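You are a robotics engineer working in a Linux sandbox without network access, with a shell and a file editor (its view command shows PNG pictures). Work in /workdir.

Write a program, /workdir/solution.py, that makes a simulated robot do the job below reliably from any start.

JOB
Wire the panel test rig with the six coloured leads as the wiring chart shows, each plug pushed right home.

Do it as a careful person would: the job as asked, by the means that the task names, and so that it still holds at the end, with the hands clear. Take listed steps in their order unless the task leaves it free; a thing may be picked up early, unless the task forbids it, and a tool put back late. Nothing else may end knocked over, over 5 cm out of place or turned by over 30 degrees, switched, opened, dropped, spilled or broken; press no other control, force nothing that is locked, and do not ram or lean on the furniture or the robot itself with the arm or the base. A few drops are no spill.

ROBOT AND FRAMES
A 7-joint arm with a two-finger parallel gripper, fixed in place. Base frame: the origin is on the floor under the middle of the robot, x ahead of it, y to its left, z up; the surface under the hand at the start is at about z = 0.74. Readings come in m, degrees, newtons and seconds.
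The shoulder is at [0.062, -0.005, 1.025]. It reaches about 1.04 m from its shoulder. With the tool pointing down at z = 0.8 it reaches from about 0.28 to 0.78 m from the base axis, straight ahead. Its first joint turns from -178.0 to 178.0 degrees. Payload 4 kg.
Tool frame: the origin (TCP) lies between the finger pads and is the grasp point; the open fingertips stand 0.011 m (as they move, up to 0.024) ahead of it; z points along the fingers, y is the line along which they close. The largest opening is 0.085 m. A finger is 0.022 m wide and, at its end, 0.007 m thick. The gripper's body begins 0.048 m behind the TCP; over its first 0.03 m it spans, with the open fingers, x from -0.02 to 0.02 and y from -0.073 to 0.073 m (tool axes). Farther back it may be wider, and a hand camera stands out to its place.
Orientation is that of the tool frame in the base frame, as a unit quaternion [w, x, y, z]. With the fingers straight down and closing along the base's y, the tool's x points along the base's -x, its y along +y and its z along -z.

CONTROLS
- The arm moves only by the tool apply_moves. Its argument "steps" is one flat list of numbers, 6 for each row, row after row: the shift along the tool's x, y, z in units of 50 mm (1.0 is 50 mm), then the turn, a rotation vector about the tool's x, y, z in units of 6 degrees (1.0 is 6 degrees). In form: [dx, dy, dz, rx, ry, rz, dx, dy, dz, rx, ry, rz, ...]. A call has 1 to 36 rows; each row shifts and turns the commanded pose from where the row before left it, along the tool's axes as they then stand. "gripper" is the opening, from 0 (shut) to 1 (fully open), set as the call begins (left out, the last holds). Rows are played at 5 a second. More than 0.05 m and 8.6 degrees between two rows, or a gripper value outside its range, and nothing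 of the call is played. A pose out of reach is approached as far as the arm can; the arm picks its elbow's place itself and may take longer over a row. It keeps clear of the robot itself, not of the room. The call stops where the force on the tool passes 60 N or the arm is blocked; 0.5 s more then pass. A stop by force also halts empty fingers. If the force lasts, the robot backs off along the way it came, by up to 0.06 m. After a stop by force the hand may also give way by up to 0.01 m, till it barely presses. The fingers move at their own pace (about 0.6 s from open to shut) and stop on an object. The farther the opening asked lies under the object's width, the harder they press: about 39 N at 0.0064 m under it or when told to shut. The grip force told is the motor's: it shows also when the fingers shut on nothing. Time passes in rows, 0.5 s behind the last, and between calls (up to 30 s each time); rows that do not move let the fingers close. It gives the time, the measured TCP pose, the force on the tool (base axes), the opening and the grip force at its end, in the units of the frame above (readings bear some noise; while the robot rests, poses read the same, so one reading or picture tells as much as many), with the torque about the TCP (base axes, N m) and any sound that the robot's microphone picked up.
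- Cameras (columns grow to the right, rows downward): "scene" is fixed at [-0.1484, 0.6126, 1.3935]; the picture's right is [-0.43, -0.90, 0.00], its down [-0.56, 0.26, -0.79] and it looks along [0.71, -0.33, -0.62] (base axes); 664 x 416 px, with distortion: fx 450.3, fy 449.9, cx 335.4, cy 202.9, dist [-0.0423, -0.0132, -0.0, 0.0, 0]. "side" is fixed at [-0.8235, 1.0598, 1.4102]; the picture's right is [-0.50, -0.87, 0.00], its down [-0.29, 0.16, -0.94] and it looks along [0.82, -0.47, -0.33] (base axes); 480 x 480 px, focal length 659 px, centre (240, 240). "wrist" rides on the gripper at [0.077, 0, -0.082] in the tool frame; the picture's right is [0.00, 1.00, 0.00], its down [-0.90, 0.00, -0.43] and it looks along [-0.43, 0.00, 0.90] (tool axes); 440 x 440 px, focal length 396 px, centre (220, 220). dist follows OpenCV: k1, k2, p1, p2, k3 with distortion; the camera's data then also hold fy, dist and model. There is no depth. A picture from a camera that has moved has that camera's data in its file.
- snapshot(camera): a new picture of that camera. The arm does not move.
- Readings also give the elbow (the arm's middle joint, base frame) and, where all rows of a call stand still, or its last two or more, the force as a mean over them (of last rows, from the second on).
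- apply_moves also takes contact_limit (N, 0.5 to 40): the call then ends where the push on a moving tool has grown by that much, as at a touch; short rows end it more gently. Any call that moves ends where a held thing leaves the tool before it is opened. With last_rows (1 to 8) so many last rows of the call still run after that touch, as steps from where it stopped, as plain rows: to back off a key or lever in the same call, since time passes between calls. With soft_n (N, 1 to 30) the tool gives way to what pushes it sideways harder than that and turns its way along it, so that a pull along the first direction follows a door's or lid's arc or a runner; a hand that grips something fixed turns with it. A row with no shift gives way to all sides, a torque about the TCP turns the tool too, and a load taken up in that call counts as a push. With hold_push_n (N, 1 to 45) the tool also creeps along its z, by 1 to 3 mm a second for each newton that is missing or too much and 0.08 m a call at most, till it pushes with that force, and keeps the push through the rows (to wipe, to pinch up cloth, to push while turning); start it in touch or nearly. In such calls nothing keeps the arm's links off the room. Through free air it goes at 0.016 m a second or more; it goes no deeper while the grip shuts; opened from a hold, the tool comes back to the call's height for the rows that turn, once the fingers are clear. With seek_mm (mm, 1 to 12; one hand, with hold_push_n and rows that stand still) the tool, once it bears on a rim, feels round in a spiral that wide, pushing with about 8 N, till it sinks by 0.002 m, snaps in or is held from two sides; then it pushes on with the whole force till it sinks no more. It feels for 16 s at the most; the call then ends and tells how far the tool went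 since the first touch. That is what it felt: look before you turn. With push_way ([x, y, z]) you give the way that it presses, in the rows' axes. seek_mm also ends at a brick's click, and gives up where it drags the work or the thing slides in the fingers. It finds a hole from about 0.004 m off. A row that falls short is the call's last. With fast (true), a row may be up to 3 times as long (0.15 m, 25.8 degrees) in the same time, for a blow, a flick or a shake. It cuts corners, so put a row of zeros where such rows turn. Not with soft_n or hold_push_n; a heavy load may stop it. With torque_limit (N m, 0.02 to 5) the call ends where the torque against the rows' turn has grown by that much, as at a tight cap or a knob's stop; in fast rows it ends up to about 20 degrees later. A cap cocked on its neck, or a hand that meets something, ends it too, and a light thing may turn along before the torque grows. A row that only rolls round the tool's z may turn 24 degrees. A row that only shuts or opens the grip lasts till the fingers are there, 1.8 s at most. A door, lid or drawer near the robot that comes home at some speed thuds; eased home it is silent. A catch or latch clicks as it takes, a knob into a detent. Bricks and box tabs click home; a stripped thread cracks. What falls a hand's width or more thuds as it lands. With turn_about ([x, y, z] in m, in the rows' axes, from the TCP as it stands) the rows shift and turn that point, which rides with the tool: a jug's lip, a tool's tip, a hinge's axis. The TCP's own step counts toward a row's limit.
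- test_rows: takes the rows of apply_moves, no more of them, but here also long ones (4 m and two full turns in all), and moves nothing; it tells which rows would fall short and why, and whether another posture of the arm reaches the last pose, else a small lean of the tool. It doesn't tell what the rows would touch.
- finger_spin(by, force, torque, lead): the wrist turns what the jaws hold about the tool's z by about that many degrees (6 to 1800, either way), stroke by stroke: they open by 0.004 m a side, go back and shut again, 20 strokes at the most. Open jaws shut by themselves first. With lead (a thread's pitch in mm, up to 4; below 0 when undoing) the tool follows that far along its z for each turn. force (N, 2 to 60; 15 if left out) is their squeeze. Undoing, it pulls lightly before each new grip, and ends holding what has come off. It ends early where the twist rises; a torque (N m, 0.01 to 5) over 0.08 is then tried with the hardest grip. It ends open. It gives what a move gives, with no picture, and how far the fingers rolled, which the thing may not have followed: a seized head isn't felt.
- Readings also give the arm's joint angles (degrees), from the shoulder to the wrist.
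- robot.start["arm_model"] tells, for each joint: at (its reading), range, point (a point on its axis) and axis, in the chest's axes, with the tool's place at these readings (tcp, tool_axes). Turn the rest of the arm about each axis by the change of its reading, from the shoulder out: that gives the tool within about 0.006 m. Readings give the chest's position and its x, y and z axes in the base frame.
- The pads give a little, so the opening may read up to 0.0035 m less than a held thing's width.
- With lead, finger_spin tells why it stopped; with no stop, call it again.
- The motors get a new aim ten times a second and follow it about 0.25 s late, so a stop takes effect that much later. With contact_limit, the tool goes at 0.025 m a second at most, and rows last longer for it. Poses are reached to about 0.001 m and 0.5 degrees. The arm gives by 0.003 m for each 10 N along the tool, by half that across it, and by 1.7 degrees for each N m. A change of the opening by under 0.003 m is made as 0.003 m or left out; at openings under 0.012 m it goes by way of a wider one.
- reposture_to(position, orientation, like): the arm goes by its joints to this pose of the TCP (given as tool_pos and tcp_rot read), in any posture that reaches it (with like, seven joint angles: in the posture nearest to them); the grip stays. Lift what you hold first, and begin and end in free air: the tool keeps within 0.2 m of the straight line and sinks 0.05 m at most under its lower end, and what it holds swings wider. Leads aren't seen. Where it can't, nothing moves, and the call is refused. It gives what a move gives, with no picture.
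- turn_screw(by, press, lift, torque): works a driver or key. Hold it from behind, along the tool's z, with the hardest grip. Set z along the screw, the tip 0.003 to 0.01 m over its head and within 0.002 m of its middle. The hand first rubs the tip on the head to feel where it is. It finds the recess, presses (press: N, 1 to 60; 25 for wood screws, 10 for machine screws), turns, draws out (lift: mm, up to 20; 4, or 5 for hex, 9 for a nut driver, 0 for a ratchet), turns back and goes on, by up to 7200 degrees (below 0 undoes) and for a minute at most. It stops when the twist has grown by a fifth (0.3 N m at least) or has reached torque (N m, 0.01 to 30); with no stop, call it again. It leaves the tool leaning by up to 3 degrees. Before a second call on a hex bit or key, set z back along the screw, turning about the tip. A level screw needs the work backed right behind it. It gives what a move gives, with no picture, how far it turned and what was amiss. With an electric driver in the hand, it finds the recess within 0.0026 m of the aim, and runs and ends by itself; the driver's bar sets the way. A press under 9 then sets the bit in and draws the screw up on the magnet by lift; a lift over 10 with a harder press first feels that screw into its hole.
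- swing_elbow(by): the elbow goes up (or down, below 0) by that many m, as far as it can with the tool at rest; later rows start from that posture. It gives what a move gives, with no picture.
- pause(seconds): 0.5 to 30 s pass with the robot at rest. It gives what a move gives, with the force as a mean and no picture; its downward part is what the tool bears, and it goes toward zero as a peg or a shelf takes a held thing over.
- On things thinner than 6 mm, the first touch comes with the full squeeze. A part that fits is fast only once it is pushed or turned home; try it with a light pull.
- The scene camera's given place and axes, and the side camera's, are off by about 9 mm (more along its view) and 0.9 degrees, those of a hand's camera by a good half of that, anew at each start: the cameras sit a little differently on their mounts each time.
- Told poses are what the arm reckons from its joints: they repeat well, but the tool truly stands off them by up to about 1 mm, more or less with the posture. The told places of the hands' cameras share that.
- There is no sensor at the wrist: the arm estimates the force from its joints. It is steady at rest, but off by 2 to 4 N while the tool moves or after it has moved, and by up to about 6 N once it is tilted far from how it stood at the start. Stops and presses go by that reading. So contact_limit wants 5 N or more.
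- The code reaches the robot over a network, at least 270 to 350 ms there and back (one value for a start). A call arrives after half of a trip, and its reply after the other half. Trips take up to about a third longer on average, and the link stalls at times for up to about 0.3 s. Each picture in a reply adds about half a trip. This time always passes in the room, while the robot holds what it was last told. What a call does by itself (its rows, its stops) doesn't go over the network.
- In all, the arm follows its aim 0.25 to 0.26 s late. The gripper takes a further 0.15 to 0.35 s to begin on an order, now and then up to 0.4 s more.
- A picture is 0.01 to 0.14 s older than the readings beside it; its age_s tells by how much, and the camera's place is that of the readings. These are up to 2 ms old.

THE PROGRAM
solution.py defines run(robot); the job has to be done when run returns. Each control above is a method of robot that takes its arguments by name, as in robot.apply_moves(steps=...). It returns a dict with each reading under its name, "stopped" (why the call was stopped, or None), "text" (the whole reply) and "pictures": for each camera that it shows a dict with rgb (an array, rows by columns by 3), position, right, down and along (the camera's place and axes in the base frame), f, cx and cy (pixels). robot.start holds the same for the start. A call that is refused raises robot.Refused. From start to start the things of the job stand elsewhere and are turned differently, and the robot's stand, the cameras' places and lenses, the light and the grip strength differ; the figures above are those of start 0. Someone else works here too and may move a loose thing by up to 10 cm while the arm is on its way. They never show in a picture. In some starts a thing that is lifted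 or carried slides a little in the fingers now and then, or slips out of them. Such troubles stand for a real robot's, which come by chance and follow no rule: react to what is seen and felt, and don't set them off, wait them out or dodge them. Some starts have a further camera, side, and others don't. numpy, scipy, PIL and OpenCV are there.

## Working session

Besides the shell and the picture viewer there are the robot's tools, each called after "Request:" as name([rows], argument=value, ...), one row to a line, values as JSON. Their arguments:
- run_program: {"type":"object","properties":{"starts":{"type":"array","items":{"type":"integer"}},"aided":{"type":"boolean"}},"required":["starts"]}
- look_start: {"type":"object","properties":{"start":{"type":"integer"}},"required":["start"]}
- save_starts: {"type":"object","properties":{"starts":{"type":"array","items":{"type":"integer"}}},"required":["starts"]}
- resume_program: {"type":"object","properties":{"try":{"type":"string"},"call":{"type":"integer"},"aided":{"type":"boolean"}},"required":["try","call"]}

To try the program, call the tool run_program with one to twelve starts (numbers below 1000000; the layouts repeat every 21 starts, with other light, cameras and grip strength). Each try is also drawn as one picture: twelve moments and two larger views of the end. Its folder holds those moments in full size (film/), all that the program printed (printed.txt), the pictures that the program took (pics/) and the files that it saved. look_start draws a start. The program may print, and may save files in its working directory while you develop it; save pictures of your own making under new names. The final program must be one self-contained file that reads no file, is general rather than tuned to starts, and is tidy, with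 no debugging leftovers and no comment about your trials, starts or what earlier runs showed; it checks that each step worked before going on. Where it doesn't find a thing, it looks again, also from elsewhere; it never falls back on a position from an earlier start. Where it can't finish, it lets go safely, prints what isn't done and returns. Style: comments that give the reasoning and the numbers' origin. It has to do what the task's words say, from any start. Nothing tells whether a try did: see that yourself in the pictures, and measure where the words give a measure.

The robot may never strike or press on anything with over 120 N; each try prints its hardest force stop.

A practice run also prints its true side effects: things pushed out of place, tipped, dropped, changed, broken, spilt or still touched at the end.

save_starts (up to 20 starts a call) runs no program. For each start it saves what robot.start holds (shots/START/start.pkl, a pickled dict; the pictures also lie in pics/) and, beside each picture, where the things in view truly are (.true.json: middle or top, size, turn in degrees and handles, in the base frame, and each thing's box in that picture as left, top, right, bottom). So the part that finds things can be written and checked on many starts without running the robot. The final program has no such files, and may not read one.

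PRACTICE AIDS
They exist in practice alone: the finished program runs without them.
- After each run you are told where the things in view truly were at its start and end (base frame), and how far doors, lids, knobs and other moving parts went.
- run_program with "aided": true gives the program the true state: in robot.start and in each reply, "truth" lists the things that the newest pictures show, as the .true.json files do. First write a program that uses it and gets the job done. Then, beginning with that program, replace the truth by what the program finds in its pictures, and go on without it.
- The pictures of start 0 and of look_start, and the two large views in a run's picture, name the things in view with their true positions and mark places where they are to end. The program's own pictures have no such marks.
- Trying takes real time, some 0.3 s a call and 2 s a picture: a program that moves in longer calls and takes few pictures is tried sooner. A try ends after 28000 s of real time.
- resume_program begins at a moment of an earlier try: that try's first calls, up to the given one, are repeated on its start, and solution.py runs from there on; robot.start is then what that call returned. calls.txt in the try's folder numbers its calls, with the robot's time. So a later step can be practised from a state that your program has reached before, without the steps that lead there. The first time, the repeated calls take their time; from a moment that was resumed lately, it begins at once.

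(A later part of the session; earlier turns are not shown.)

```bash
cd /workdir && cat src/a_geom.py src/b_rig.py src/c_arm.py
```

```text
"""Wire the panel test rig with the six coloured leads, as its wiring chart shows.

Plan: find the rig in a fixed camera; measure its sockets with the hand camera, which calibrates that
camera too; read the chart by matching its words with the labels on the instruments; then, plug by plug,
survey the bench, take the plug that is easiest to take, look at how it sits in the fingers, and push it
into its socket till it snaps home. At the end every plug is looked at once more.

Lengths are in metres, angles in radians unless a name says otherwise.
"""
from collections import namedtuple
from contextlib import suppress
from functools import lru_cache

import cv2
import numpy as np
from scipy import ndimage
from scipy.optimize import least_squares, linear_sum_assignment, minimize
from scipy.spatial.distance import cdist
from scipy.spatial.transform import Rotation

UP = np.array([0.0, 0.0, 1.0])
BENCH_Z = 0.74                      # from the task; only a first guess, the sockets give the true height

# The rig, measured in rectified pictures. Rig frame: origin on the bench under the first socket,
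# x along the row of sockets (to the right for the robot), y into the front faces, z up.
AHEAD = np.pi / 2                   # the heading into the sockets
SOCKET_X = np.array([0, 44, 137, 177, 217, 257, 297, 337, 410, 454, 530, 574]) * 1e-3
SOCKET_Z = 0.041
SOCKET_RADIUS = 0.009               # of the dark disc round the hole
BOX_OF_SOCKET = [0, 0, 1, 1, 1, 1, 1, 1, 2, 2, 3, 3]
BOX_X = np.array([[-52, 96], [106, 366], [376, 486], [496, 606]]) * 1e-3
BOX_HEIGHT = 0.085
BOX_DEPTH = 0.11


class GiveUp(Exception):
    """The job cannot be carried on; the message says why."""


def unit(heading):
    return np.array([np.cos(heading), np.sin(heading), 0.0])


def about_z(angle):
    return Rotation.from_rotvec(angle * UP).as_matrix()


def wrap(angle):
    return (angle + np.pi) % (2 * np.pi) - np.pi


def matrix(quaternion):
    return Rotation.from_quat(np.roll(quaternion, -1)).as_matrix()


def tool_axes(heading, lean):
    """Fingers down with their tips leaning toward `heading`; the hand camera sits behind and looks that way."""
    return about_z(heading) @ Rotation.from_rotvec([0, -lean, 0]).as_matrix() @ np.diag([-1.0, 1.0, -1.0])


class Frame:
    """A frame given in its parent: its origin, and its axes as columns."""

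    def __init__(self, origin, axes):
        self.origin, self.axes = np.array(origin, float), np.array(axes, float)

    def out(self, points):
        return np.asarray(points, float) @ self.axes.T + self.origin

    def into(self, points):
        return (np.asarray(points, float) - self.origin) @ self.axes

    def child(self, frame):
        """A frame that is given in this one, in this one's parent."""
        return Frame(self.out(frame.origin), self.axes @ frame.axes)

    def local(self, frame):
        """A frame that is given in this one's parent, in this one."""
        return Frame(self.into(frame.origin), self.axes.T @ frame.axes)


def moved(pose, offset):
    return Frame(pose.origin + offset, pose.axes)


class View:
    """A picture and its camera. `pose` has x to the picture's right, y down it and z along the view."""

    def __init__(self, picture):
        self.rgb = np.asarray(picture["rgb"], np.float32)
        self.told = Frame(picture["position"], np.array([picture[k] for k in ("right", "down", "along")]).T)
        self.pose = self.told
        self.focal = np.array([picture["f"], picture.get("fy", picture["f"])])
        self.centre = np.array([picture["cx"], picture["cy"]]) - 0.5       # to pixel indices
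        self.k1, self.k2 = picture.get("dist", (0.0, 0.0))[:2]

    def place(self, mount, frame):
        """Correct the told pose by the camera's mounting error (rotation vector, shift) and give it in `frame`."""
        self.pose = frame.local(self.told.child(Frame(mount[3:], Rotation.from_rotvec(mount[:3]).as_matrix())))
        return self

    def project(self, points):
        """Pixels of points; those behind the camera or far off its axis land outside the picture."""
        local = self.pose.into(points)
        flat = local[..., :2] / np.maximum(local[..., 2:], 1e-4)
        r2 = np.minimum((flat ** 2).sum(-1, keepdims=True), 1.5)
        return flat * (1 + self.k1 * r2 + self.k2 * r2 ** 2) * self.focal + self.centre

    def hit(self, pixels, axis, level):
        """Where the rays through pixels (of a camera without distortion) meet the plane coordinate[axis] = level."""
        flat = (np.asarray(pixels, float) - self.centre) / self.focal
        rays = np.concatenate([flat, np.ones_like(flat[..., :1])], -1) @ self.pose.axes.T
        return self.pose.origin + rays * ((level - self.pose.origin[axis]) / rays[..., axis:axis + 1])

    def sample(self, image, points, outside=0.0):
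        """The values of an image of this view at a grid of points."""
        pixels = np.clip(self.project(points), -1e4, 1e4).astype(np.float32)
        return cv2.remap(image, pixels, None, cv2.INTER_LINEAR, borderValue=(outside,) * 4)


def grid(xs, ys, zs):
    """Points on a plane: one argument is a number; of the other two the first runs along the columns."""
    return np.stack(np.meshgrid(xs, ys, zs, indexing="ij"), -1).squeeze().transpose(1, 0, 2)


def ramp(value, zero, one):
    return np.clip((value - zero) / (one - zero), 0, 1).astype(np.float32)


# ---------------------------------------------------------------------------------------- finding the rig

def rough_rig(views):
    """The rig's frame to a few centimetres, from the colours of the instruments' tops; None if it isn't seen."""
    cell = 0.01
    xs = ys = np.arange(-1.2, 1.2, cell)
    shares = np.zeros((4, len(ys), len(xs)), np.float32)
    for view in views:
        r, g, b = np.log(cv2.GaussianBlur(view.rgb, (0, 0), 1) + 8).transpose(2, 0, 1)
        cast = np.clip(np.median(r - b), -0.1, 0.2)
        warmth = r - b - cast
        layers = (ramp(g - b, 0.4, 0.7) * ramp(r - g, -0.1, 0.0),                  # the meter's yellow
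                  ramp(-warmth, 0.25, 0.45),                                       # the load bank's blue
                  ramp(g - np.median(g), 0.1, 0.4) * ramp(np.abs(warmth), 0.35, 0.2),   # the supply's cream
                  ramp(r - g, 0.06, 0.12) * ramp(warmth, 0.7, 0.5))                # the bench's brown
        for share, layer, height in zip(shares, layers, (BOX_HEIGHT, BOX_HEIGHT, BOX_HEIGHT, 0.0)):
            np.maximum(share, view.sample(layer, grid(xs, ys, BENCH_Z + height)), out=share)
    shares = [cv2.GaussianBlur(share, (0, 0), 4) for share in shares]
    tops = [(k, BOX_X[box].mean(), BOX_DEPTH / 2, 1.0) for k, box in enumerate((3, 2, 0))]
    bench = [(3, x, -0.14, 0.15) for x in np.linspace(0, SOCKET_X[-1], 5)]
    best, rig = 0.0, None
    for turn in np.radians(np.arange(0, 360, 2)):
        axes = about_z(turn)
        parts = [weight * np.roll(shares[k], -np.round(axes[:2, :2] @ [x, y] / cell).astype(int), (1, 0))
                 for k, x, y, weight in tops + bench]
        # Yellow and blue must both be there, and the faces must look toward the robot.
        score = sum(parts) * (np.minimum(parts[0], parts[1]) > 0.2)
        score *= xs[None] * axes[0, 1] + ys[:, None] * axes[1, 1] > 0.3
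        row, column = np.unravel_index(score.argmax(), score.shape)
        if score[row, column] > best:
            best, rig = score[row, column], Frame([xs[column], ys[row], BENCH_Z], axes)
    return rig if best > 1.2 else None


def dark_discs(view):
    """Pixels of the middles of dark ellipses on a pale ground: the sockets, and now and then something else."""
    grey = cv2.GaussianBlur(view.rgb.mean(2), (0, 0), 0.8)
    ground = cv2.morphologyEx(grey, cv2.MORPH_CLOSE, np.ones((41, 41), np.uint8))
    middles = []
    for outline in cv2.findContours((grey < 0.68 * ground).astype(np.uint8), cv2.RETR_LIST, cv2.CHAIN_APPROX_NONE)[0]:
        area = cv2.contourArea(outline)
        if 70 < area < 2000:
            middle, sizes, _ = cv2.fitEllipse(outline)
            if (abs(np.pi * sizes[0] * sizes[1] / 4 / area - 1) < 0.08 and min(sizes) > 0.35 * max(sizes)
                    and cv2.arcLength(outline, True) < 0.6 * np.pi * sum(sizes)):
                middles.append(middle)
    return np.reshape(middles, (-1, 2))


def match_sockets(views):
    """The rig's frame within the views' frame, from the uneven spacing of its sockets; None if too few show."""
    found = np.vstack([view.hit(dark_discs(view), 2, SOCKET_Z) for view in views])
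    best, rig = 0.0, None
    for left in found:
        for right in found:
            length, turn = np.linalg.norm(right - left), np.arctan2(*(right - left)[1::-1])
            if length < 0.15 or abs(turn) > np.radians(30):
                continue
            for x in SOCKET_X:
                frame = Frame(left - x * unit(turn) - SOCKET_Z * UP, about_z(turn))
                sockets = frame.out(socket_places())
                misses = np.linalg.norm(sockets[:, None] - found[None], axis=2).min(1)
                score = ramp(misses, 0.014, 0.004).sum()
                if score > best:
                    best, rig = score, frame
    # A row shifted by one socket would still match up to seven of the twelve.
    return rig if best > 7.5 else None


def socket_places():
    return np.array([[x, 0.0, SOCKET_Z] for x in SOCKET_X])


def in_clear_view(view, points):
    """Which points show in the hand camera, away from the picture's rim and the fully open fingers."""
    column, row = np.moveaxis(view.project(points), -1, 0)
    return (np.abs(column - 220) < np.where(row < 280, 214, 115)) & (np.abs(row - 220) < 214)


def disc_middle(view, socket):
    """The middle of the socket's disc on the plane of the face, searched 12 mm round `socket`; None if not seen."""
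    cell = 0.00025
    span = np.arange(-100, 101) * cell
    patch = view.sample(view.rgb.mean(2), grid(socket[0] + span, socket[1], socket[2] + span))
    radius = np.hypot(*np.meshgrid(span[50:-50], span[50:-50]))
    template = ramp(radius, SOCKET_RADIUS - 0.0005, SOCKET_RADIUS + 0.0005)
    ring = ((radius > 0.005) & (radius < 0.0125)).astype(np.float32)
    fit = np.nan_to_num(cv2.matchTemplate(patch, template, cv2.TM_CCOEFF_NORMED, mask=ring), posinf=0, neginf=0)
    row, column = np.unravel_index(fit[1:-1, 1:-1].argmax(), (fit.shape[0] - 2, fit.shape[1] - 2))
    if fit[row + 1, column + 1] < 0.85:
        return None
    x = column + 1 + vertex(*fit[row + 1, column:column + 3]) - 50
    z = row + 1 + vertex(*fit[row:row + 3, column + 1]) - 50
    middle = socket + np.array([x, 0, z]) * cell
    corners = middle + SOCKET_RADIUS * np.array([[-1, 0, -1], [-1, 0, 1], [1, 0, -1], [1, 0, 1]])
    return middle if in_clear_view(view, corners).all() else None


def vertex(before, peak, after):
    """Where between three samples a parabola through them peaks."""
    return float(np.clip(0.5 * (after - before) / max(2 * peak - before - after, 1e-9), -1, 1))


def adjust(views, rig, mount):
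    """Fit the rig's frame and the hand camera's mounting error to the sockets in all the views together.

    Returns both, how often each socket was seen, and the misfit in pixels.
    """
    sightings = []
    for view in views:
        view.place(mount, rig)
        middles = [(k, disc_middle(view, socket)) for k, socket in enumerate(socket_places())
                   if in_clear_view(view, socket)]
        middles = [(k, middle) for k, middle in middles if middle is not None]
        if middles:
            sightings.append((view, [k for k, _ in middles], view.project([middle for _, middle in middles])))
    seen = np.bincount([k for _, which, _ in sightings for k in which], minlength=len(SOCKET_X))
    if not sightings:
        return rig, mount, seen, np.inf

    def moved(x):
        return rig.child(Frame(x[6:9], about_z(x[9])))

    def misfits(x):
        pixels = [view.place(x[:6], moved(x)).project(socket_places()[which]) - where
                  for view, which, where in sightings]
        # The task gives the mounting error as about 0.5 degrees and 5 mm; a sighting is good to half a pixel.
        return np.concatenate([np.vstack(pixels).ravel(), 0.5 * x[:3] / 0.01, 0.5 * x[3:6] / 0.005])

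    fit = least_squares(misfits, np.concatenate([mount, np.zeros(4)]), x_scale=0.001, loss="soft_l1")
    for view in views:
        view.place(fit.x[:6], moved(fit.x))
    return moved(fit.x), fit.x[:6], seen, np.sqrt(np.mean(fit.fun[:-6] ** 2))


# ---------------------------------------------------------------------------------------- the arm

FULL_OPENING = 0.085
SHOULDER = np.array([0.06, 0.0, 1.025])


class Arm:
    """The robot's controls, with poses given in `self.frame` (the rig's frame, once that is known)."""

    def __init__(self, robot):
        self.robot = robot
        self.frame = Frame(np.zeros(3), np.eye(3))
        self.mount = np.zeros(6)            # the hand camera's mounting error
        self.sounds = []
        self.note(robot.start)
        self.aim_axes = self.told.axes      # rows are reckoned in the commanded axes, not in the measured ones
        self.camera = self.told.local(View(robot.start["pictures"]["wrist"]).told)

    def note(self, reply):
        self.reply = reply
        self.told = Frame(reply["tool_pos"], matrix(reply["tcp_rot"]))
        self.sounds += [line for line in reply["text"].splitlines() if line.startswith("heard")]

    @property
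    def tool(self):
        return self.frame.local(self.told)

    @property
    def aim(self):
        """The tool where it is, with the axes that it was told to have."""
        return self.frame.local(Frame(self.told.origin, self.aim_axes))

    @property
    def force(self):
        return np.array(self.reply["ft_force"]) @ self.frame.axes

    @property
    def width(self):
        return self.reply["width"]

    def play(self, rows, aim_axes, opening=None, **options):
        """One call of apply_moves. True if all its rows were played and reached."""
        if opening is not None:
            options["gripper"] = float(opening / FULL_OPENING)
        self.note(self.robot.apply_moves(steps=[float(x) for row in rows for x in row], **options))
        done = not self.reply["stopped"] and "out of reach" not in self.reply["text"]
        # After a stop the robot commands the pose that it has come to.
        astray = Rotation.from_matrix(aim_axes.T @ self.told.axes).magnitude() > np.radians(6)
        self.aim_axes = aim_axes if done and not astray else self.told.axes
        return done

    def go(self, *poses, step=0.04, rest=0, **options):
        """Move from the measured position through tool poses, at most `step` and 7 degrees a row."""
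        position, axes, rows, aims = self.told.origin, self.aim_axes, [], []
        for pose in map(self.frame.child, poses):
            turn = Rotation.from_matrix(axes.T @ pose.axes).as_rotvec()
            count = int(max(np.linalg.norm(pose.origin - position) / step, np.degrees(np.linalg.norm(turn)) / 7)) + 1
            for _ in range(count):
                rows.append([*(pose.origin - position) @ axes / count / 0.05, *np.degrees(turn) / count / 6])
                axes = axes @ Rotation.from_rotvec(turn / count).as_matrix()
                aims.append(axes)
            position = pose.origin
        rows, aims = rows + [[0] * 6] * rest, aims + [axes] * rest
        return all(self.play(rows[k:k + 36], aims[k:k + 36][-1], **options) for k in range(0, len(rows), 36))

    def shift(self, offset, rows=1, rest=0, **options):
        """Shift the commanded pose. Unlike go() this is right under load, when the arm has given way."""
        row = [*self.frame.axes @ offset @ self.aim_axes / rows / 0.05, 0, 0, 0]
        return self.play([row] * rows + [[0] * 6] * rest, self.aim_axes, **options)

    def press(self, way, newtons, rows, **options):
        push_way = [float(x) for x in self.frame.axes @ way @ self.aim_axes]
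        self.play([[0] * 6] * rows, self.aim_axes, hold_push_n=newtons, push_way=push_way, **options)
        if "soft_n" in options:
            self.aim_axes = self.told.axes                                  # a soft tool turns by itself

    def heard(self, sound):
        """Whether the microphone has picked up this sound since that was last asked."""
        lines, self.sounds = self.sounds, [line for line in self.sounds if sound not in line]
        return lines != self.sounds

    def grip(self, opening):
        """Set the opening and wait: the fingers begin up to 0.75 s late."""
        return self.play([[0] * 6] * 4, self.aim_axes, opening=opening)

    def look(self):
        return View(self.robot.snapshot(camera="wrist")["pictures"]["wrist"]).place(self.mount, self.frame)

    def viewing(self, target, distance, heading, lean):
        """The tool pose that has `target` in the middle of the hand camera's picture."""
        axes = tool_axes(heading, lean)
        return Frame(target - axes @ (self.camera.origin + distance * self.camera.axes[:, 2]), axes)

    def pose_at(self, angles):
        """The tool's pose in the base frame at these joint angles (degrees), by the arm's model."""
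        start = self.robot.start
        model, pose = start["arm_model"], Frame(start["chest position"], np.transpose(start["chest axes"]))
        for point, axis, change in zip(model["point"], model["axis"], np.radians(angles - model["at"])):
            turn = Rotation.from_rotvec(change * np.array(axis)).as_matrix()
            pose = pose.child(Frame(point - turn @ point, turn))
        return pose.child(Frame(model["tcp"], np.transpose(model["tool_axes"])))

    def turn_wrist_over(self, bearing):
        """Take the posture with joint 6 bent the other way, facing `bearing`.

        As the arm starts, joint 7 is at its end just when the hand camera looks away from the robot. With the
        wrist turned over, joint 7 is in the middle of its range there. On the way the tool swings 0.3 m up and out,
        so the change is made close to the base, and in stages, since one call allows a swing of 0.2 m only.
        """
        outward = (self.told.origin - SHOULDER) * [1, 1, 0]
        near = SHOULDER + outward * min(1, 0.33 / np.linalg.norm(outward)) + 0.1 * UP
        self.go(self.frame.local(Frame(near, self.aim_axes)))
        # Upper arm upright, tool down; the elbow leans to one side, which keeps joint 5 off its own end.
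        goal = np.array([np.degrees(bearing) - 39, 10, -50, 83, -170, -90, -8])
        for stages in (5, 7):                                               # odd: none ends with the wrist straight
            for angles in np.linspace(self.reply["joint angles"], goal, stages + 1)[1:]:
                pose = self.pose_at(angles)
                with suppress(self.robot.Refused):
                    self.note(self.robot.reposture_to(position=pose.origin.tolist(), like=angles.tolist(),
                                                      orientation=np.roll(Rotation.from_matrix(pose.axes).as_quat(), 1).tolist()))
            self.aim_axes = self.told.axes
            if self.reply["joint angles"][5] < -45:
                return
        raise GiveUp("the arm could not take a posture that suits the rig")
```

```bash
cd /workdir && cat src/d_chart.py src/e_leads.py
```

```text
# ---------------------------------------------------------------------------------------- reading the chart

# The chart's board in the rig's frame (x to the right, z up the board), and its print, from rectified pictures.
CHART = Frame([0.287, 0.202, 0.2075], Rotation.from_euler("x", -12, degrees=True).as_matrix())
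CHART_ROWS = 0.118 - 0.037 * np.arange(6)       # the rule above each row
CHART_COLUMNS = (-0.133, 0.133)
NAME_X = [(-0.047, 0.020), (0.17, 0.305), (0.383, 0.481), (0.503, 0.545)]      # the instruments' printed names
INK = {"red": (0.8, 0.2, 0.2), "black": (0.2, 0.2, 0.2), "blue": (0.25, 0.4, 0.8),      # as shares of the paper's
       "yellow": (1.0, 0.85, 0.2), "white": (1.0, 1.0, 1.0), "green": (0.2, 0.65, 0.3)}


def word(view, frame, left, right, bottom, top):
    """The word in a window on the plane y = 0 of `frame`: its ink cut tight and set to one size, and its shape."""
    cell = 0.00025
    grey = view.sample(view.rgb.mean(2), frame.out(grid(np.arange(left, right, cell), 0, np.arange(top, bottom, -cell))))
    if grey.mean() > np.median(grey):
        grey = -grey                                                        # pale print on a dark ground
    ink = np.percentile(grey, 90, axis=1, keepdims=True) - grey             # line by line, so that rules drop out
    ink = ramp(ink / max(np.percentile(ink, 97), 1e-3), 0.15, 1.0)
    across, down = ink.mean(0), ink.mean(1)
    columns, rows = np.flatnonzero(across > 0.2 * across.max()), np.flatnonzero(down > 0.4 * down.max())
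    if len(columns) < 8 or len(rows) < 8:
        return np.zeros(96 * 24), 0.0
    ink = ink[rows[0]:rows[-1] + 1, columns[0]:columns[-1] + 1]
    print_ = cv2.GaussianBlur(cv2.resize(ink, (96, 24), interpolation=cv2.INTER_AREA), (0, 0), 1.2).ravel()
    print_ -= print_.mean()
    return print_ / np.linalg.norm(print_), np.log(ink.shape[1] / ink.shape[0])


def label(views, left, right, bottom, top):
    """A word on the instruments' faces, from the nearest view that shows all of it."""
    corners = np.array([[x, 0, z] for x in (left, right) for z in (bottom, top)])
    view = min(views, key=lambda v: np.linalg.norm(v.pose.origin - corners.mean(0))
               + np.sum(~in_clear_view(v, corners)))
    return word(view, Frame(np.zeros(3), np.eye(3)), left, right, bottom, top)


def likeness(one, other):
    return float(one[0] @ other[0]) - 0.5 * abs(one[1] - other[1])


def aligned_chart(view, column):
    """The chart's frame, slid along the board till the gaps between the lines of print are blank."""
    heights = np.arange(0.14, -0.13, -0.0005)
    lines = view.sample(view.rgb.mean(2), CHART.out(grid(column + np.arange(-0.03, 0.03, 0.0005), 0, heights)))
    inked = lines.std(1)

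    def fit(slide):
        def at(depth):
            return np.interp(depth - CHART_ROWS - slide, -heights, inked).sum()
        return at(0.008) + at(0.021) + at(0.032) - 1.5 * (at(0.0005) + at(0.016))

    return CHART.child(Frame(max(np.arange(-0.008, 0.008, 0.00025), key=fit) * UP, np.eye(3)))


def read_chart(rig_views, column_views):
    """{colour: its two sockets, left one first}, and by how much this reading beats the next best.

    Each cell of the chart names an instrument and a socket in the type that is printed on the instruments,
    so the words are compared as pictures; each socket is named exactly once.
    """
    names = [label(rig_views, left, right, 0.0645, 0.0815) for left, right in NAME_X]
    labels = [label(rig_views, x - 0.0205, x + 0.0205, 0.013, 0.029) for x in SOCKET_X]
    scores, inks = [], 0
    for view, column in zip(column_views, CHART_COLUMNS):
        chart = aligned_chart(view, column)
        for rule in CHART_ROWS:
            name = word(view, chart, column - 0.066, column + 0.066, rule - 0.016, rule - 0.001)
            socket = word(view, chart, column - 0.066, column + 0.066, rule - 0.037, rule - 0.016)
            scores.append([likeness(socket, labels[k]) + likeness(name, names[box])
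                           for k, box in enumerate(BOX_OF_SOCKET)])
        # The colour of the drawn plug next to this column, against the bare paper above it.
        drawn, paper = (view.sample(view.rgb, chart.out(grid(np.sign(column) * np.linspace(0.046, 0.054, 9), 0,
                                                             CHART_ROWS - depth))).mean(1) for depth in (0.026, 0.009))
        inks = inks + drawn / paper / 2
    scores = np.array(scores)
    cells, sockets = linear_sum_assignment(-scores)
    chosen = scores[:, sockets]
    swaps = np.diag(chosen)[:, None] + np.diag(chosen)[None] - chosen - chosen.T
    margin = swaps[~np.eye(len(cells), dtype=bool)].min() if np.diag(chosen).min() > 0.5 else 0.0
    _, colours = linear_sum_assignment(np.linalg.norm(inks[:, None] - np.array(list(INK.values()))[None], axis=2))
    return {list(INK)[c]: sorted(map(int, sockets[row::len(CHART_ROWS)])) for row, c in enumerate(colours)}, margin


# ---------------------------------------------------------------------------------------- seeing the leads

# A lead, measured in rectified pictures. A plug's frame has its origin on the body's front, which meets the
# socket when the plug is home; x points to the pin's tip, z up.
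CORD = 0.40
PIN = 0.017
BODY = 0.028
SLEEVE = 0.0103                     # the tapered piece between body and cord
PLUG_RADIUS = 0.0059                # also the height of a lying plug's axis
PROFILE = [[(0.0, 0.0056), (-0.0004, PLUG_RADIUS), (-BODY + 0.0004, PLUG_RADIUS), (-BODY, 0.0056)],
           [(-BODY, 0.0043), (-BODY - SLEEVE, 0.0028)],
           [(-BODY - SLEEVE, 0.0022), (-BODY - SLEEVE - 0.006, 0.0022)],
           [(0.0, 0.002), (PIN - 0.004, 0.002), (PIN, 0.0006)]]     # body, sleeve, cord, pin as (x, radius)
# Hues as (log red/green, log green/blue), each colour first divided by the bench's. That cancels light and cast.
HUES = {"red": (1.04, -0.1), "blue": (-0.67, -0.81), "yellow": (-0.04, 1.3), "green": (-1.2, 0.66)}
GREY_HUE = np.array([-0.185, -0.16])
# Maps have cells of 1 mm and cover the bench top before the rig, whose edges lie 0.34 m left of the first socket,
# 0.86 m right of it and 0.33 m before it. Beyond them the grey floor would pass for a white or black lead.
CELL = 0.001
MAP_CORNER, MAP_SIZE = np.array([-0.32, -0.315]), (1160, 335)

Plug = namedtuple("Plug", "colour frame score")
UNSEEN = 0.0                        # the score of a plug whose place is only guessed


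def plug_frame(x, y, heading, z=PLUG_RADIUS):
    return Frame([x, y, z], about_z(heading))


def seat(socket):
    return plug_frame(SOCKET_X[socket], 0.0, AHEAD, SOCKET_Z)


def heading_of(frame):
    return np.arctan2(frame.axes[1, 0], frame.axes[0, 0])


def patch(xs, ys):
    """Points in a plug's own plane, from ranges in millimetres."""
    return np.array([[x, y, 0.0] for x in xs for y in ys]) * 1e-3


def on_map(layer, points):
    cells = (points[..., :2] - MAP_CORNER) / CELL
    return ndimage.map_coordinates(layer, (cells[..., 1], cells[..., 0]), order=1, output=np.float32, mode="nearest")


def rings(piece, grow=0.0):
    angles = np.linspace(0, 2 * np.pi, 24, endpoint=False)
    return np.vstack([np.c_[np.full(24, x + end), (radius + grow) * np.cos(angles), (radius + grow) * np.sin(angles)]
                      for x, radius in piece for end in {-grow, grow}])


def hull(pixels):
    return cv2.convexHull(np.clip(pixels, -3000, 3000).astype(np.float32))[:, 0]


def paint(image, pixels, value):
    cv2.fillConvexPoly(image, np.round(hull(pixels) * 16).astype(np.int32), value, shift=4)


def paint_plug(image, project, plug, grow, value):
    for piece in PROFILE:
        paint(image, project(plug.out(rings(piece, grow))), value)


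def map_cells(points):
    return (points[:, :2] - MAP_CORNER) / CELL


def disc(size):
    return cv2.getStructuringElement(cv2.MORPH_ELLIPSE, (size, size))


def corners(xs, ys, zs):
    return np.array([[x, y, z] for x in xs for y in ys for z in zs])


class Sight:
    """A view of the hand camera, taken apart into how much each pixel looks like each lead."""

    def __init__(self, view, tool, opening, seated):
        self.view = view
        self.open = np.ones(view.rgb.shape[:2], np.float32)                 # 1 where the bench can show
        reach = 0.011 + 0.014 * (1 - (opening / FULL_OPENING) ** 2)         # the fingertips advance as they shut
        for side in (-1, 1):
            for depth, thickness, front, back in ((0.012, 0.008, 0.001, -0.04), (0.012, 0.016, -0.005, -0.04),
                                                  (0.021, 0.04, -0.033, -0.06)):        # pad, finger, links
                block = corners((-depth, depth), side * (opening / 2 + np.array([-0.0005, thickness])),
                                (reach + back, reach + front))
                paint(self.open, view.project(tool.out(block)), 0)
        for left, right in BOX_X:
            paint(self.open, view.project(corners((left - 0.007, right + 0.007), (-0.002, BOX_DEPTH), (0, BOX_HEIGHT))), 0)
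        for socket in seated:
            paint_plug(self.open, view.project, seat(socket), 0.002, 0)

        smooth = cv2.GaussianBlur(view.rgb, (0, 0), 0.7)
        spots = grid(np.arange(-0.2, 0.8, 0.005), np.arange(-0.28, 0, 0.005), 0.0)
        bench = view.sample(smooth, spots)[view.sample(self.open, spots) > 0.99]
        bench = np.median(bench if len(bench) > 50 else smooth[self.open > 0], axis=0)
        logs = np.log((smooth + 4) / (bench + 4))
        light, hue = logs.mean(2), logs[..., :2] - logs[..., 1:]
        self.shares = {}
        for colour, pure in HUES.items():
            along = hue @ pure / np.dot(pure, pure)
            aside = np.abs(hue @ [pure[1], -pure[0]]) / np.dot(pure, pure)
            self.shares[colour] = ramp(along, 0.15, 0.65) * ramp(aside - 0.3 * along, 0.2, 0.05)
        # Shadows on the bench are dark too, but they stay brown. The edge of blue on brown looks grey.
        grey = ramp(np.linalg.norm(hue - GREY_HUE, axis=2), 0.40, 0.28)
        grey *= ramp(cv2.dilate(self.shares["blue"], np.ones((5, 5))), 0.8, 0.4)
        unbrown = cv2.GaussianBlur(hue, (0, 0), 1.0) @ GREY_HUE / (GREY_HUE @ GREY_HUE)
        self.shares["white"] = grey * ramp(unbrown, 0.3, 0.6) * ramp(light, -0.4, -0.05)
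        # A blurred black cord takes on some brown, but it is far darker than what lies on both sides of it.
        grey *= np.maximum(ramp(unbrown, 0.1, 0.35), ramp(cv2.morphologyEx(light, cv2.MORPH_BLACKHAT, disc(11)), 0.35, 0.55))
        # A pale streak with black on both sides is the shine on a black plug.
        self.shares["black"] = np.minimum(grey, cv2.morphologyEx(grey * ramp(light, -0.25, -0.55), cv2.MORPH_CLOSE, disc(9)))
        self.shares["white"] *= 1 - self.shares["black"]
        self.found = {}

    def flat(self, image, height, outside=0):
        """An image of this view as a map of the level plane at `height`."""
        view = self.view
        plane = np.array([[CELL, 0, 0], [0, CELL, 0], [*MAP_CORNER, height] - view.pose.origin]).T
        lens = np.array([[view.focal[0], 0, view.centre[0]], [0, view.focal[1], view.centre[1]], [0, 0, 1]])
        return cv2.warpPerspective(image, lens @ view.pose.axes.T @ plane, MAP_SIZE,
                                   flags=cv2.INTER_LINEAR | cv2.WARP_INVERSE_MAP, borderValue=outside)

    def plugs(self, colour):
        """The plugs of a colour that seem to lie on the bench."""
        if colour not in self.found:
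            own = self.shares[colour] * self.open
            hidden = np.maximum(np.max(list(self.shares.values()), axis=0), 1 - self.open) - own
            self.found[colour] = find_plugs(colour, self.flat(own, PLUG_RADIUS), self.flat(hidden, PLUG_RADIUS, 1))
        return self.found[colour]


# Where a plug shows its colour and where it doesn't, with weights. Only at its back does the colour go on.
# The pin is left out: its metal may look white or black.
PLUG_PATTERN = [(patch(range(-27, 0, 2), (-4, -2, 0, 2, 4)), 0.7),
                (np.vstack([patch(range(-35, -28, 2), (-2.5, 0, 2.5)), patch(range(-50, -36, 2), [0])]), 0.3),
                (np.vstack([patch(range(-27, 0, 3), (-8.5, 8.5)), patch((-40, -38, -36), (-5.5, 5.5))]), -0.6),
                (np.vstack([patch(range(5, 20, 3), (-4.5, 4.5)), patch((22, 25, 28), (-2, 0, 2))]), -0.5)]


def plug_scores(own, hidden, poses):
    """For poses (x, y, heading): near 1 for a plug, about 0.4 for a cord. Hidden cells count half."""
    scores = 0
    for spots, weight in PLUG_PATTERN:
        turned = poses[:, :1] + 1j * poses[:, 1:2] + (spots[:, 0] + 1j * spots[:, 1]) * np.exp(1j * poses[:, 2:])
        points = np.stack([turned.real, turned.imag], -1)
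        scores = scores + weight * (on_map(own, points) + (0.5 if weight > 0 else 0.1) * on_map(hidden, points)).mean(1)
    return scores


def find_plugs(colour, own, hidden):
    # A disc 9 mm across fits into a plug's body but not into a cord.
    thick = cv2.filter2D(own + 0.5 * hidden, -1, disc(9) / disc(9).sum())
    steps = np.stack(np.meshgrid(*[np.arange(-2, 3)] * 3), -1).reshape(-1, 3) * [0.001, 0.001, 0.045]
    found = []
    for _ in range(8):
        _, peak, _, cell = cv2.minMaxLoc(thick)
        if peak < 0.78:
            break
        x, y = MAP_CORNER + CELL * np.array(cell)
        poses = np.array([[x + back * np.cos(heading) - side * np.sin(heading),
                           y + back * np.sin(heading) + side * np.cos(heading), heading]
                          for heading in np.radians(np.arange(0, 360, 10))
                          for back in np.arange(0.001, 0.032, 0.003) for side in (-0.0015, 0.0015)])
        for size in (1.0, 0.5):
            poses = poses[plug_scores(own, hidden, poses).argmax()] + size * steps
        scores = plug_scores(own, hidden, poses)
        plug = Plug(colour, plug_frame(*poses[scores.argmax()]), float(scores.max()))
        if plug.score > 0.73 and not any(same_plug(other, plug) for other in found):
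            found.append(plug)
            paint_plug(thick, map_cells, plug.frame, 0.002, 0)
        cv2.circle(thick, cell, 8, 0, -1)
    return found


def same_plug(one, other):
    """Whether the middle of the other's body lies in the one, give or take a centimetre along it."""
    x, y, _ = one.frame.into(other.frame.out([-BODY / 2, 0, 0]))
    return one.colour == other.colour and -BODY - 0.02 < x < 0.015 and abs(y) < 0.009


class Bench:
    """The loose plugs, and a plan of the cords, from several sights."""

    def __init__(self, sights, plugs):
        self.plugs = plugs
        # The stiff cords arch through the air as high as the sockets. A cord is at a point in space if one sight
        # shows it there and none shows bare bench; the plan is all such points, seen from straight above.
        self.cords = dict.fromkeys(INK, 0)
        layers, bare = [], []
        for sight in sights:
            shown = {colour: (255 * share * sight.open).astype(np.uint8) for colour, share in sight.shares.items()}
            bare.append(cv2.erode((255 * sight.open).astype(np.uint8) - np.max(list(shown.values()), axis=0), disc(3)))
            for plug in plugs:
                for colour in {plug.colour, "white", "black"}:              # a pin's metal passes for both of these
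                    paint_plug(shown[colour], sight.view.project, plug.frame, 0.0025, 0)
            layers.append(shown)
        for height in np.arange(0.002, 0.052, 0.004):
            filled = 255 - np.max([sight.flat(image, height) for sight, image in zip(sights, bare)], axis=0)
            for colour in INK:
                there = np.max([sight.flat(shown[colour], height) for sight, shown in zip(sights, layers)], axis=0)
                self.cords[colour] = np.maximum(self.cords[colour], np.minimum(there, filled))
        self.unseen = np.max([sight.flat(sight.open, 0.0) for sight in sights], axis=0) < 0.5
        # Fringes of colour along edges are thinner than any cord.
        self.cords = {colour: cv2.morphologyEx((plan > 110).astype(np.uint8), cv2.MORPH_OPEN, np.ones((3, 3)))
                      for colour, plan in self.cords.items()}

    def taken(self, but, cord_too=False):
        """A map of all that lies about, but for one plug, and for its cord if so asked."""
        taken = np.max([plan for colour, plan in self.cords.items() if not (cord_too and colour == but.colour)], axis=0)
        for plug in self.plugs:
            if not same_plug(plug, but):
                paint_plug(taken, map_cells, plug.frame, 0.0005, 1)
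        return taken

    def points(self, colour):
        return MAP_CORNER + 3 * CELL * np.argwhere(self.cords[colour][::3, ::3])[:, ::-1]

    def follow_cord(self, plug):
        """Points 4 mm apart along the cord from the back of a plug, carried straight on where it is hidden."""
        ridge = cv2.GaussianBlur(self.cords[plug.colour].astype(np.float32), (0, 0), 1.5)
        ridge[[0, -1]] = ridge[:, [0, -1]] = 0                              # it ends where the map does
        path = [plug.frame.out([-BODY - SLEEVE - 0.004 * k, 0, 0]) for k in range(2)]
        heading, turns, lost = heading_of(plug.frame) + np.pi, np.radians(np.arange(-30, 31, 3)), 0
        while len(path) < (CORD + SLEEVE + BODY) / 0.004 and lost < 6:
            ways = np.array([unit(heading + turn) for turn in turns])
            fits = on_map(ridge, path[-1] + ways[:, None] * np.arange(0.002, 0.013, 0.002)[:, None]).mean(1) - 0.5 * turns ** 2
            lost = lost + 1 if fits.max() < 0.25 else 0
            heading += 0 if lost else turns[fits.argmax()]
            path.append(path[-1] + 0.004 * unit(heading))
        return np.array(path[:len(path) - lost])

    def far_end(self, plug):
        """The other plug of a lead, guessed from where the cord ends; None if that can't be followed for 10 cm."""
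        cord = self.follow_cord(plug)
        if len(cord) < 25:
            return None
        sleeve = along(cord[::-1], 10)
        return Plug(plug.colour, moved(sleeve, (SLEEVE + BODY) * sleeve.axes[:, 0]), UNSEEN)


def along(cord, k):
    """The frame at a point of a cord, with x toward the cord's beginning."""
    return plug_frame(*cord[k, :2], np.arctan2(*(cord[k - 2] - cord[k + 2])[1::-1]))


# How far off its guess a plug may be (along, across, up, pitch, yaw), and in what steps that is searched.
# Between the pads it can slide and pitch, on the bench shift and turn, in a socket only stand out.
FREEDOM = {"held": ((0.006, 0.001, 0.002, 0.15, 0.03), ((-12, 12), (-1, 1), (-2, 2), (-12, 12), (0, 0))),
           "lying": ((0.004, 0.002, 0.0002, 0.01, 0.1), ((-6, 6), (-2, 2), (0, 0), (0, 0), (-2, 2))),
           "seated": ((0.012, 0.001, 0.0001, 0.005, 0.02), ((-16, 2), (-2, 2), (0, 0), (0, 0), (0, 0)))}
SEARCH_STEPS = (0.001, 0.0007, 0.002, 0.035, 0.03)


def rim_points(view, plug):
    """Points of a plug (in its frame) that lie on its outline in the picture, and the outline's outward normals."""
    points, normals = [], []
    shapes = [hull(view.project(plug.out(rings(piece)))) for piece in PROFILE[:3]]
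    for piece, shape in zip(PROFILE[:2], shapes):
        ring = rings(piece)
        pixels = view.project(plug.out(ring))
        order = cv2.convexHull(pixels.astype(np.float32), returnPoints=False)[:, 0]
        order = np.r_[order, order[0]]
        lengths = np.r_[0, np.cumsum(np.linalg.norm(np.diff(pixels[order], axis=0), axis=1))]
        rim = np.stack([np.interp(np.arange(0, lengths[-1], 1.5), lengths, ring[order, k]) for k in range(3)], 1)
        pixels = view.project(plug.out(rim))
        normal = (np.roll(pixels, -1, 0) - np.roll(pixels, 1, 0))[:, ::-1] * [1, -1]
        normal *= np.sign(np.sum(normal * (pixels - pixels.mean(0)))) / np.linalg.norm(normal, axis=1, keepdims=True)
        bare = [all(cv2.pointPolygonTest(other, tuple(map(float, pixel)), True) < -1
                    for other in shapes if other is not shape) for pixel in pixels]
        points.append(rim[bare])
        normals.append(normal[bare])
    return np.vstack(points), np.vstack(normals)


def nudged(plug, change):
    """A plug's frame after a shift (3 values), a pitch and a yaw about the middle of its body."""
    middle = np.array([-BODY / 2, 0, 0])
    turn = Rotation.from_rotvec([0, change[3], change[4]]).as_matrix()
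    return plug.child(Frame(middle + change[:3] - turn @ middle, turn))


def fit_outline(sight, colour, plug, state):
    """The pose near `plug` whose outline lies on the edges in the picture, and how clear those are (0 to 1).

    One picture is enough: the plug's length in it tells its pitch, and its width how far it is from the camera.
    """
    view = sight.view
    image = np.sqrt(cv2.GaussianBlur(view.rgb, (0, 0), 0.8) / view.rgb.mean())
    own = sight.shares[colour]
    if colour == "white":                                                   # shaded, it is dark and differs only in hue
        own = np.maximum(own, sight.shares["black"])
        image = np.dstack([image, 0.3 * cv2.GaussianBlur(own, (0, 0), 0.8)])
    own = cv2.dilate(own, np.ones((3, 3)))
    usual, counts = map(np.array, FREEDOM[state])
    changes = np.stack(np.meshgrid(*[np.arange(low, high + 1) for low, high in counts]), -1).reshape(-1, 5) * SEARCH_STEPS

    def clarity(changes, reach):
        pixels = view.project([nudged(plug, change).out(points) for change in changes])
        inner, outer, deep = (np.float32(pixels + distance * normals) for distance in (-reach, reach, -reach - 1))
        contrast = cv2.remap(image, inner, None, cv2.INTER_LINEAR) - cv2.remap(image, outer, None, cv2.INTER_LINEAR)
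        return np.tanh(np.linalg.norm(contrast, axis=2) / 0.35) * cv2.remap(own, deep, None, cv2.INTER_LINEAR) @ weights

    best = np.zeros(5)
    for rough in (True, False):
        points, normals = rim_points(view, nudged(plug, best))
        weights = 0.25 + np.abs(normals[:, 1])                              # the long sides tell little of the length
        if state == "held":
            weights[(np.abs(points[:, 1]) > 0.005) & (points[:, 0] > 0.001 - BODY)] = 0       # and sink into the pads
        if state == "seated":
            weights[points[:, 0] > -0.008] = 0                              # a black front is lost in the dark disc
        weights /= weights.sum()
        if rough:
            best = changes[np.argmax(clarity(changes, 2.0) - 0.01 * ((changes / usual) ** 2).sum(1))]
        best = usual * minimize(lambda x: 0.01 * x @ x - clarity([x * usual], 1.0)[0], best / usual, method="Nelder-Mead",
                                options={"initial_simplex": best / usual + 0.2 * np.eye(6, 5), "xatol": 0.01}).x
    return nudged(plug, best), clarity([best], 1.5)[0]
```

```bash
cd /workdir && cat src/f_setup.py src/g_plan.py
```

```text
# ---------------------------------------------------------------------------------------- measuring the rig

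def find_rig(arm):
    """Set arm.frame to the rig's, good to a centimetre, and return the hand camera's views that showed it."""
    pictures = arm.robot.start["pictures"]
    rig = rough_rig([View(pictures["scene"])]) or rough_rig([View(picture) for picture in pictures.values()])
    middle = arm.told.origin if rig is None else rig.out([SOCKET_X.mean(), 0, 0])
    arm.turn_wrist_over(np.arctan2(*(middle - SHOULDER)[1::-1]))
    for attempt in range(3):
        if rig is not None:
            arm.frame, views = rig, []
            for x in (0.13, 0.43) if attempt == 0 else (0.0, 0.2, 0.4, 0.55):
                arm.go(arm.viewing([x, -0.03, SOCKET_Z], 0.38, AHEAD, np.radians(18)))
                views.append(arm.look())
            closer = match_sockets(views)
            if closer is not None:
                arm.frame = rig.child(closer)
                return views
        # Look again, with the hand camera swept over all that the arm can reach.
        arm.frame, views = Frame(np.zeros(3), np.eye(3)), []
        for bearing in np.radians([-60, -30, 0, 30, 60]):
            arm.go(Frame(SHOULDER + 0.33 * unit(bearing) + 0.1 * UP, tool_axes(bearing, np.radians(15 + 8 * attempt))))
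            views.append(arm.look())
        rig = rough_rig(views)
    raise GiveUp("the rig was not found")


def measure_rig(arm, views):
    """Look at the sockets from near and far, left and right: that tells the camera's error from the rig's place."""
    looks = [(0.53, -25, 25, 0.22), (0.43, 0, 15, 0.21), (0.32, 30, 20, 0.23), (0.27, 0, 25, 0.24),
             (0.20, -30, 20, 0.23), (0.16, 0, 10, 0.20), (0.03, 15, 25, 0.21)]       # x, turn, lean, distance
    for offset in (0.0, 0.03):
        for x, turn, lean, distance in looks:
            arm.go(arm.viewing([x - offset, 0, SOCKET_Z], distance + offset, AHEAD + np.radians(turn), np.radians(lean)))
            views.append(arm.look())
        for _ in range(3):
            arm.frame, arm.mount, seen, misfit = adjust(views, arm.frame, arm.mount)
        if seen.min() >= 1 and seen.sum() >= 30 and misfit < 1.5:
            return views
    raise GiveUp("the sockets could not be measured")


def look_up_wiring(arm, rig_views):
    """{colour: its two sockets} from the chart; an unclear reading is tried again from elsewhere."""
    best, wiring = 0.0, None
    for inward, distance, lean in ((0.065, 0.42, 45), (0.03, 0.38, 48), (0.09, 0.40, 42)):
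        views = []
        for column in CHART_COLUMNS:
            target = CHART.out([column - np.sign(column) * inward, 0, 0.05])
            arm.go(arm.viewing(target, distance, AHEAD, np.radians(lean)))
            views.append(arm.look())
        reading, margin = read_chart(rig_views, views)
        if margin > best:
            best, wiring = margin, reading
        if best > 0.15:
            break
    if best < 0.03:
        raise GiveUp("the chart could not be read")
    return wiring


# ---------------------------------------------------------------------------------------- planning

WAY_IN = unit(AHEAD)
PINCH = 0.020                       # along the tool from the TCP to where a plug's axis crosses the pads
# The pads are 22 mm wide. This far behind the body's front they stay 8 mm off the face when the plug is home.
GRIP_BACK = 0.020
NARROW = 0.019                      # the opening round a plug: 3.5 mm to spare on each side
# What has to be bare for the fingers to come down round a plug and to lift it: their own place, and the pin's,
# because a cord that lies across the pin is carried off with it.
GRIP_ZONE = np.vstack([patch(range(-33, -6), range(-15, 16)), patch(range(-6, 15), range(-8, 9))])
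PINCH_ZONE = patch(range(-13, 14), range(-15, 16))                          # the same round a spot on a cord
BARE = 6                            # square millimetres of a zone that may be taken: specks, or a cord's very edge


def grasp_pose(point, heading, lean):
    """The tool pose with the pads round `point` and the fingers' lowest corner just on the bench."""
    axes = tool_axes(heading, lean)
    origin = point - PINCH * axes[:, 2]
    origin[2] = 0.025 * np.cos(lean) + 0.011 * np.sin(lean) - 0.0003
    return Frame(origin, axes)


def grip_pose(plug, lean):
    return grasp_pose(plug.frame.out([-GRIP_BACK, 0, 0]), heading_of(plug.frame), lean)


def pinch_pose(spot, lean):
    """A cord can be pinched from either direction: the hand takes the one that is nearer to straight ahead."""
    heading = heading_of(spot)
    return grasp_pose(spot.origin, heading + np.pi * (abs(wrap(heading - AHEAD)) > np.radians(110)), lean)


def holding(held, plug):
    """The tool pose that brings a plug, held as `held` in the tool's frame, to the frame `plug`."""
    return plug.child(held.local(Frame(np.zeros(3), np.eye(3))))


def hand_fits(pose, seated):
    """Whether the hand can come straight down to a pose: clear of the instruments and the seated plugs, and turned
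    no farther than the wrist's last joint allows."""
    outlines = [(0.011, 0.022, 0.025), (0.011, 0.030, 0.0), (0.02, 0.045, -0.026), (0.02, 0.066, -0.06)]
    hand = [corners((-x, 0, x), np.linspace(-y, y, 15), [z]) for x, y, z in outlines]
    hand += [corners((0.055, 0.1), np.linspace(-0.022, 0.022, 6), [-0.058]),             # the camera
             corners([-0.06], np.linspace(-0.045, 0.045, 5), [-0.072])]                  # the housing opposite it
    x, y, z = pose.out(np.vstack(hand)).T
    floor = np.where(y > 0.035, 0.115, BOX_HEIGHT) * (y > -0.004) * (x > BOX_X[0, 0] - 0.005) * (x < BOX_X[-1, 1] + 0.005)
    for socket in seated:
        over = (np.abs(x - SOCKET_X[socket]) < PLUG_RADIUS + 0.002) & (y > -BODY - SLEEVE - 0.004)
        floor = np.maximum(floor, over * (SOCKET_Z + PLUG_RADIUS))
    return np.all(z > floor - 0.002) and abs(wrap(tool_heading(pose) - AHEAD)) < np.radians(115)


def tool_heading(pose):
    return np.arctan2(-pose.axes[0, 1], pose.axes[1, 1])


def clutter(taken, frame, zone):
    return on_map(taken, frame.out(zone)).sum()


def bare_place(bench, plug, length, turns, anchors, slack):
    """Where to bring a spot on a lead so that its plug, `length` ahead of the spot, lies as free as can be.

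    The plug may be turned from straight ahead by any of `turns` (degrees).
    """
    taken = np.maximum(bench.taken(plug, cord_too=True), bench.unseen)
    room = cv2.distanceTransform(1 - taken, cv2.DIST_L2, 3) * CELL
    line = np.vstack([patch(range(-40, 20, 5), [0]), [[-length, 0, 0]]])
    was = plug.frame.origin[0]
    ends = anchors + [other.frame.origin for other in bench.plugs if other.colour == plug.colour and not same_plug(other, plug)]

    def merit(frame):
        """In metres of room. The stiff cord rears up if its ends are under 7 cm apart, or cross."""
        x, y, _ = frame.origin
        spot = frame.out(line[-1])
        return (min(on_map(room, frame.out(line)).min(), 0.035)
                - 0.04 * abs(x - was) - 0.06 * abs(y + 0.11) - 0.005 * abs(wrap(heading_of(frame) - AHEAD))
                - max(0, MAP_CORNER[1] + 0.03 - spot[1]) - max(0, abs(x - SOCKET_X.mean()) - 0.38)
                - sum(0.2 * max(0, 0.07 - np.sign(was - end[0]) * (x - end[0])) for end in ends)
                - sum(max(0, np.linalg.norm(spot - anchor) - slack) for anchor in anchors))

    best = max((plug_frame(was + aside, y, AHEAD + turn) for aside in np.arange(-0.2, 0.21, 0.01)
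                for y in np.arange(-0.23, -0.07, 0.015) for turn in np.radians(turns)), key=merit)
    return moved(best, -length * best.axes[:, 0])


def span(plug):
    """Points along a plug, from behind the fingers' place to the pin's tip."""
    return plug.frame.out(patch(range(-33, 16, 6), [0]))[:, :2]


def cord_course(plugs, sockets):
    """Roughly where a lead with these loose plugs and these seated ones will lie: a smooth bow of the cord's length."""
    ends = [plug.frame for plug in plugs] + [seat(socket) for socket in sockets]
    if len(ends) < 2:
        return np.vstack([end.out(patch(range(-150, 0, 8), [0]))[:, :2] for end in ends])
    t = np.linspace(0, 1, 50)[:, None]
    for bulge in np.arange(0.0, 0.4, 0.01):
        a, b, c, d = (end.out([-BODY - SLEEVE - back, 0, 0])[:2] for end, back in
                      ((ends[0], 0), (ends[0], bulge), (ends[1], bulge), (ends[1], 0)))
        bow = (1 - t) ** 3 * a + 3 * (1 - t) ** 2 * t * b + 3 * (1 - t) * t ** 2 * c + t ** 3 * d
        if np.linalg.norm(np.diff(bow, axis=0), axis=1).sum() > CORD - 0.015:
            break
    return np.vstack([bow, *map(span, plugs)])


def next_move(bench, wiring, seated, failures):
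    """The plug to take next and its socket.

    A lead that is plugged in comes to lie over plugs that are still loose. All orders of the remaining moves, with
    either plug in either socket, are searched for the one that leaves the fewest plugs to be dug out.
    `failures` tells for each plug how often it has been tried in vain.
    """
    colours = [colour for colour in wiring if any(plug.colour == colour for plug in bench.plugs)]
    # A lead's state: its loose plugs, as places in bench.plugs, and its open sockets.
    start = tuple((frozenset(k for k, plug in enumerate(bench.plugs) if plug.colour == colour),
                   frozenset(wiring[colour]) - seated) for colour in colours)
    finished = np.vstack([np.full((1, 2), 9.0)] + [bench.points(colour) for colour in wiring if colour not in colours])

    @lru_cache(None)
    def course(lead, state):
        plugs = [bench.plugs[k] for k in state[0]]
        if state == start[lead]:
            return np.vstack([bench.points(colours[lead]), *map(span, plugs)])
        return cord_course(plugs, set(wiring[colours[lead]]) - state[1])

    def hindrance(k, socket, points, doubt, on_top):
        plug = bench.plugs[k]
        covered = ramp(cdist(span(plug), points).min(), 0.018 + doubt, 0.014)
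        # A cord that lies on this plug's cord is hooked and dragged along if the plug is carried across it.
        leg = plug.frame.out(patch(range(-170, -30, 8), [0]))[:, :2]
        way = np.linspace(plug.frame.origin[:2], [SOCKET_X[socket], -0.07], 30)
        return float(covered + 0.4 * (on_top and max(cdist(leg, points).min(), cdist(way, points).min()) < 0.008))

    @lru_cache(None)
    def from_other(k, socket, lead, state):
        # The guessed course of a cord is good to about 3 cm.
        return hindrance(k, socket, course(lead, state), 0.04 * (state != start[lead]), len(state[1]) < 2)

    @lru_cache(None)
    def from_itself(k, socket, lead, state):
        x = bench.plugs[k].frame.origin[0]
        cost = hindrance(k, socket, finished, 0.0, True) + 0.3 * abs(x - SOCKET_X[socket])
        for twin in state[0] - {k}:
            place = bench.plugs[twin].frame.origin
            # A plug carried past its twin lays a loop on it and spins it round; one carried far off drags it along.
            cost += float(ramp(np.sign(x - place[0]) * (SOCKET_X[socket] - place[0]), 0.04, -0.01))
            cost += 0.3 * ((x < place[0]) != (socket == min(state[1])))
            cost += 0.5 * float(ramp(np.linalg.norm(place - seat(socket).origin), 0.22, 0.36))
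        return cost

    def options(states):
        for lead, (plugs, sockets) in enumerate(states):
            for k in plugs:
                for socket in sockets:
                    cost = from_itself(k, socket, lead, states[lead]) + sum(
                        from_other(k, socket, other, state) for other, state in enumerate(states) if other != lead)
                    after = (*states[:lead], (plugs - {k}, sockets - {socket}), *states[lead + 1:])
                    yield cost + 0.97 * least_cost(after), k, socket            # easy moves first: things change

    @lru_cache(None)
    def least_cost(states):
        return min(options(states), default=[0.0])[0]

    print("options", [(round(float(c), 2), bench.plugs[k].colour, round(bench.plugs[k].frame.origin[0] * 1e3), s) for c, k, s in sorted(options(start))[:5]])  # DBG
    # A plug that shows poorly can wait: other moves may uncover it.
    _, k, socket = min((cost + 0.3 * failures[k] + ramp(bench.plugs[k].score, 0.85, 0.7), k, socket)
                       for cost, k, socket in options(start))
    return bench.plugs[k], socket
```

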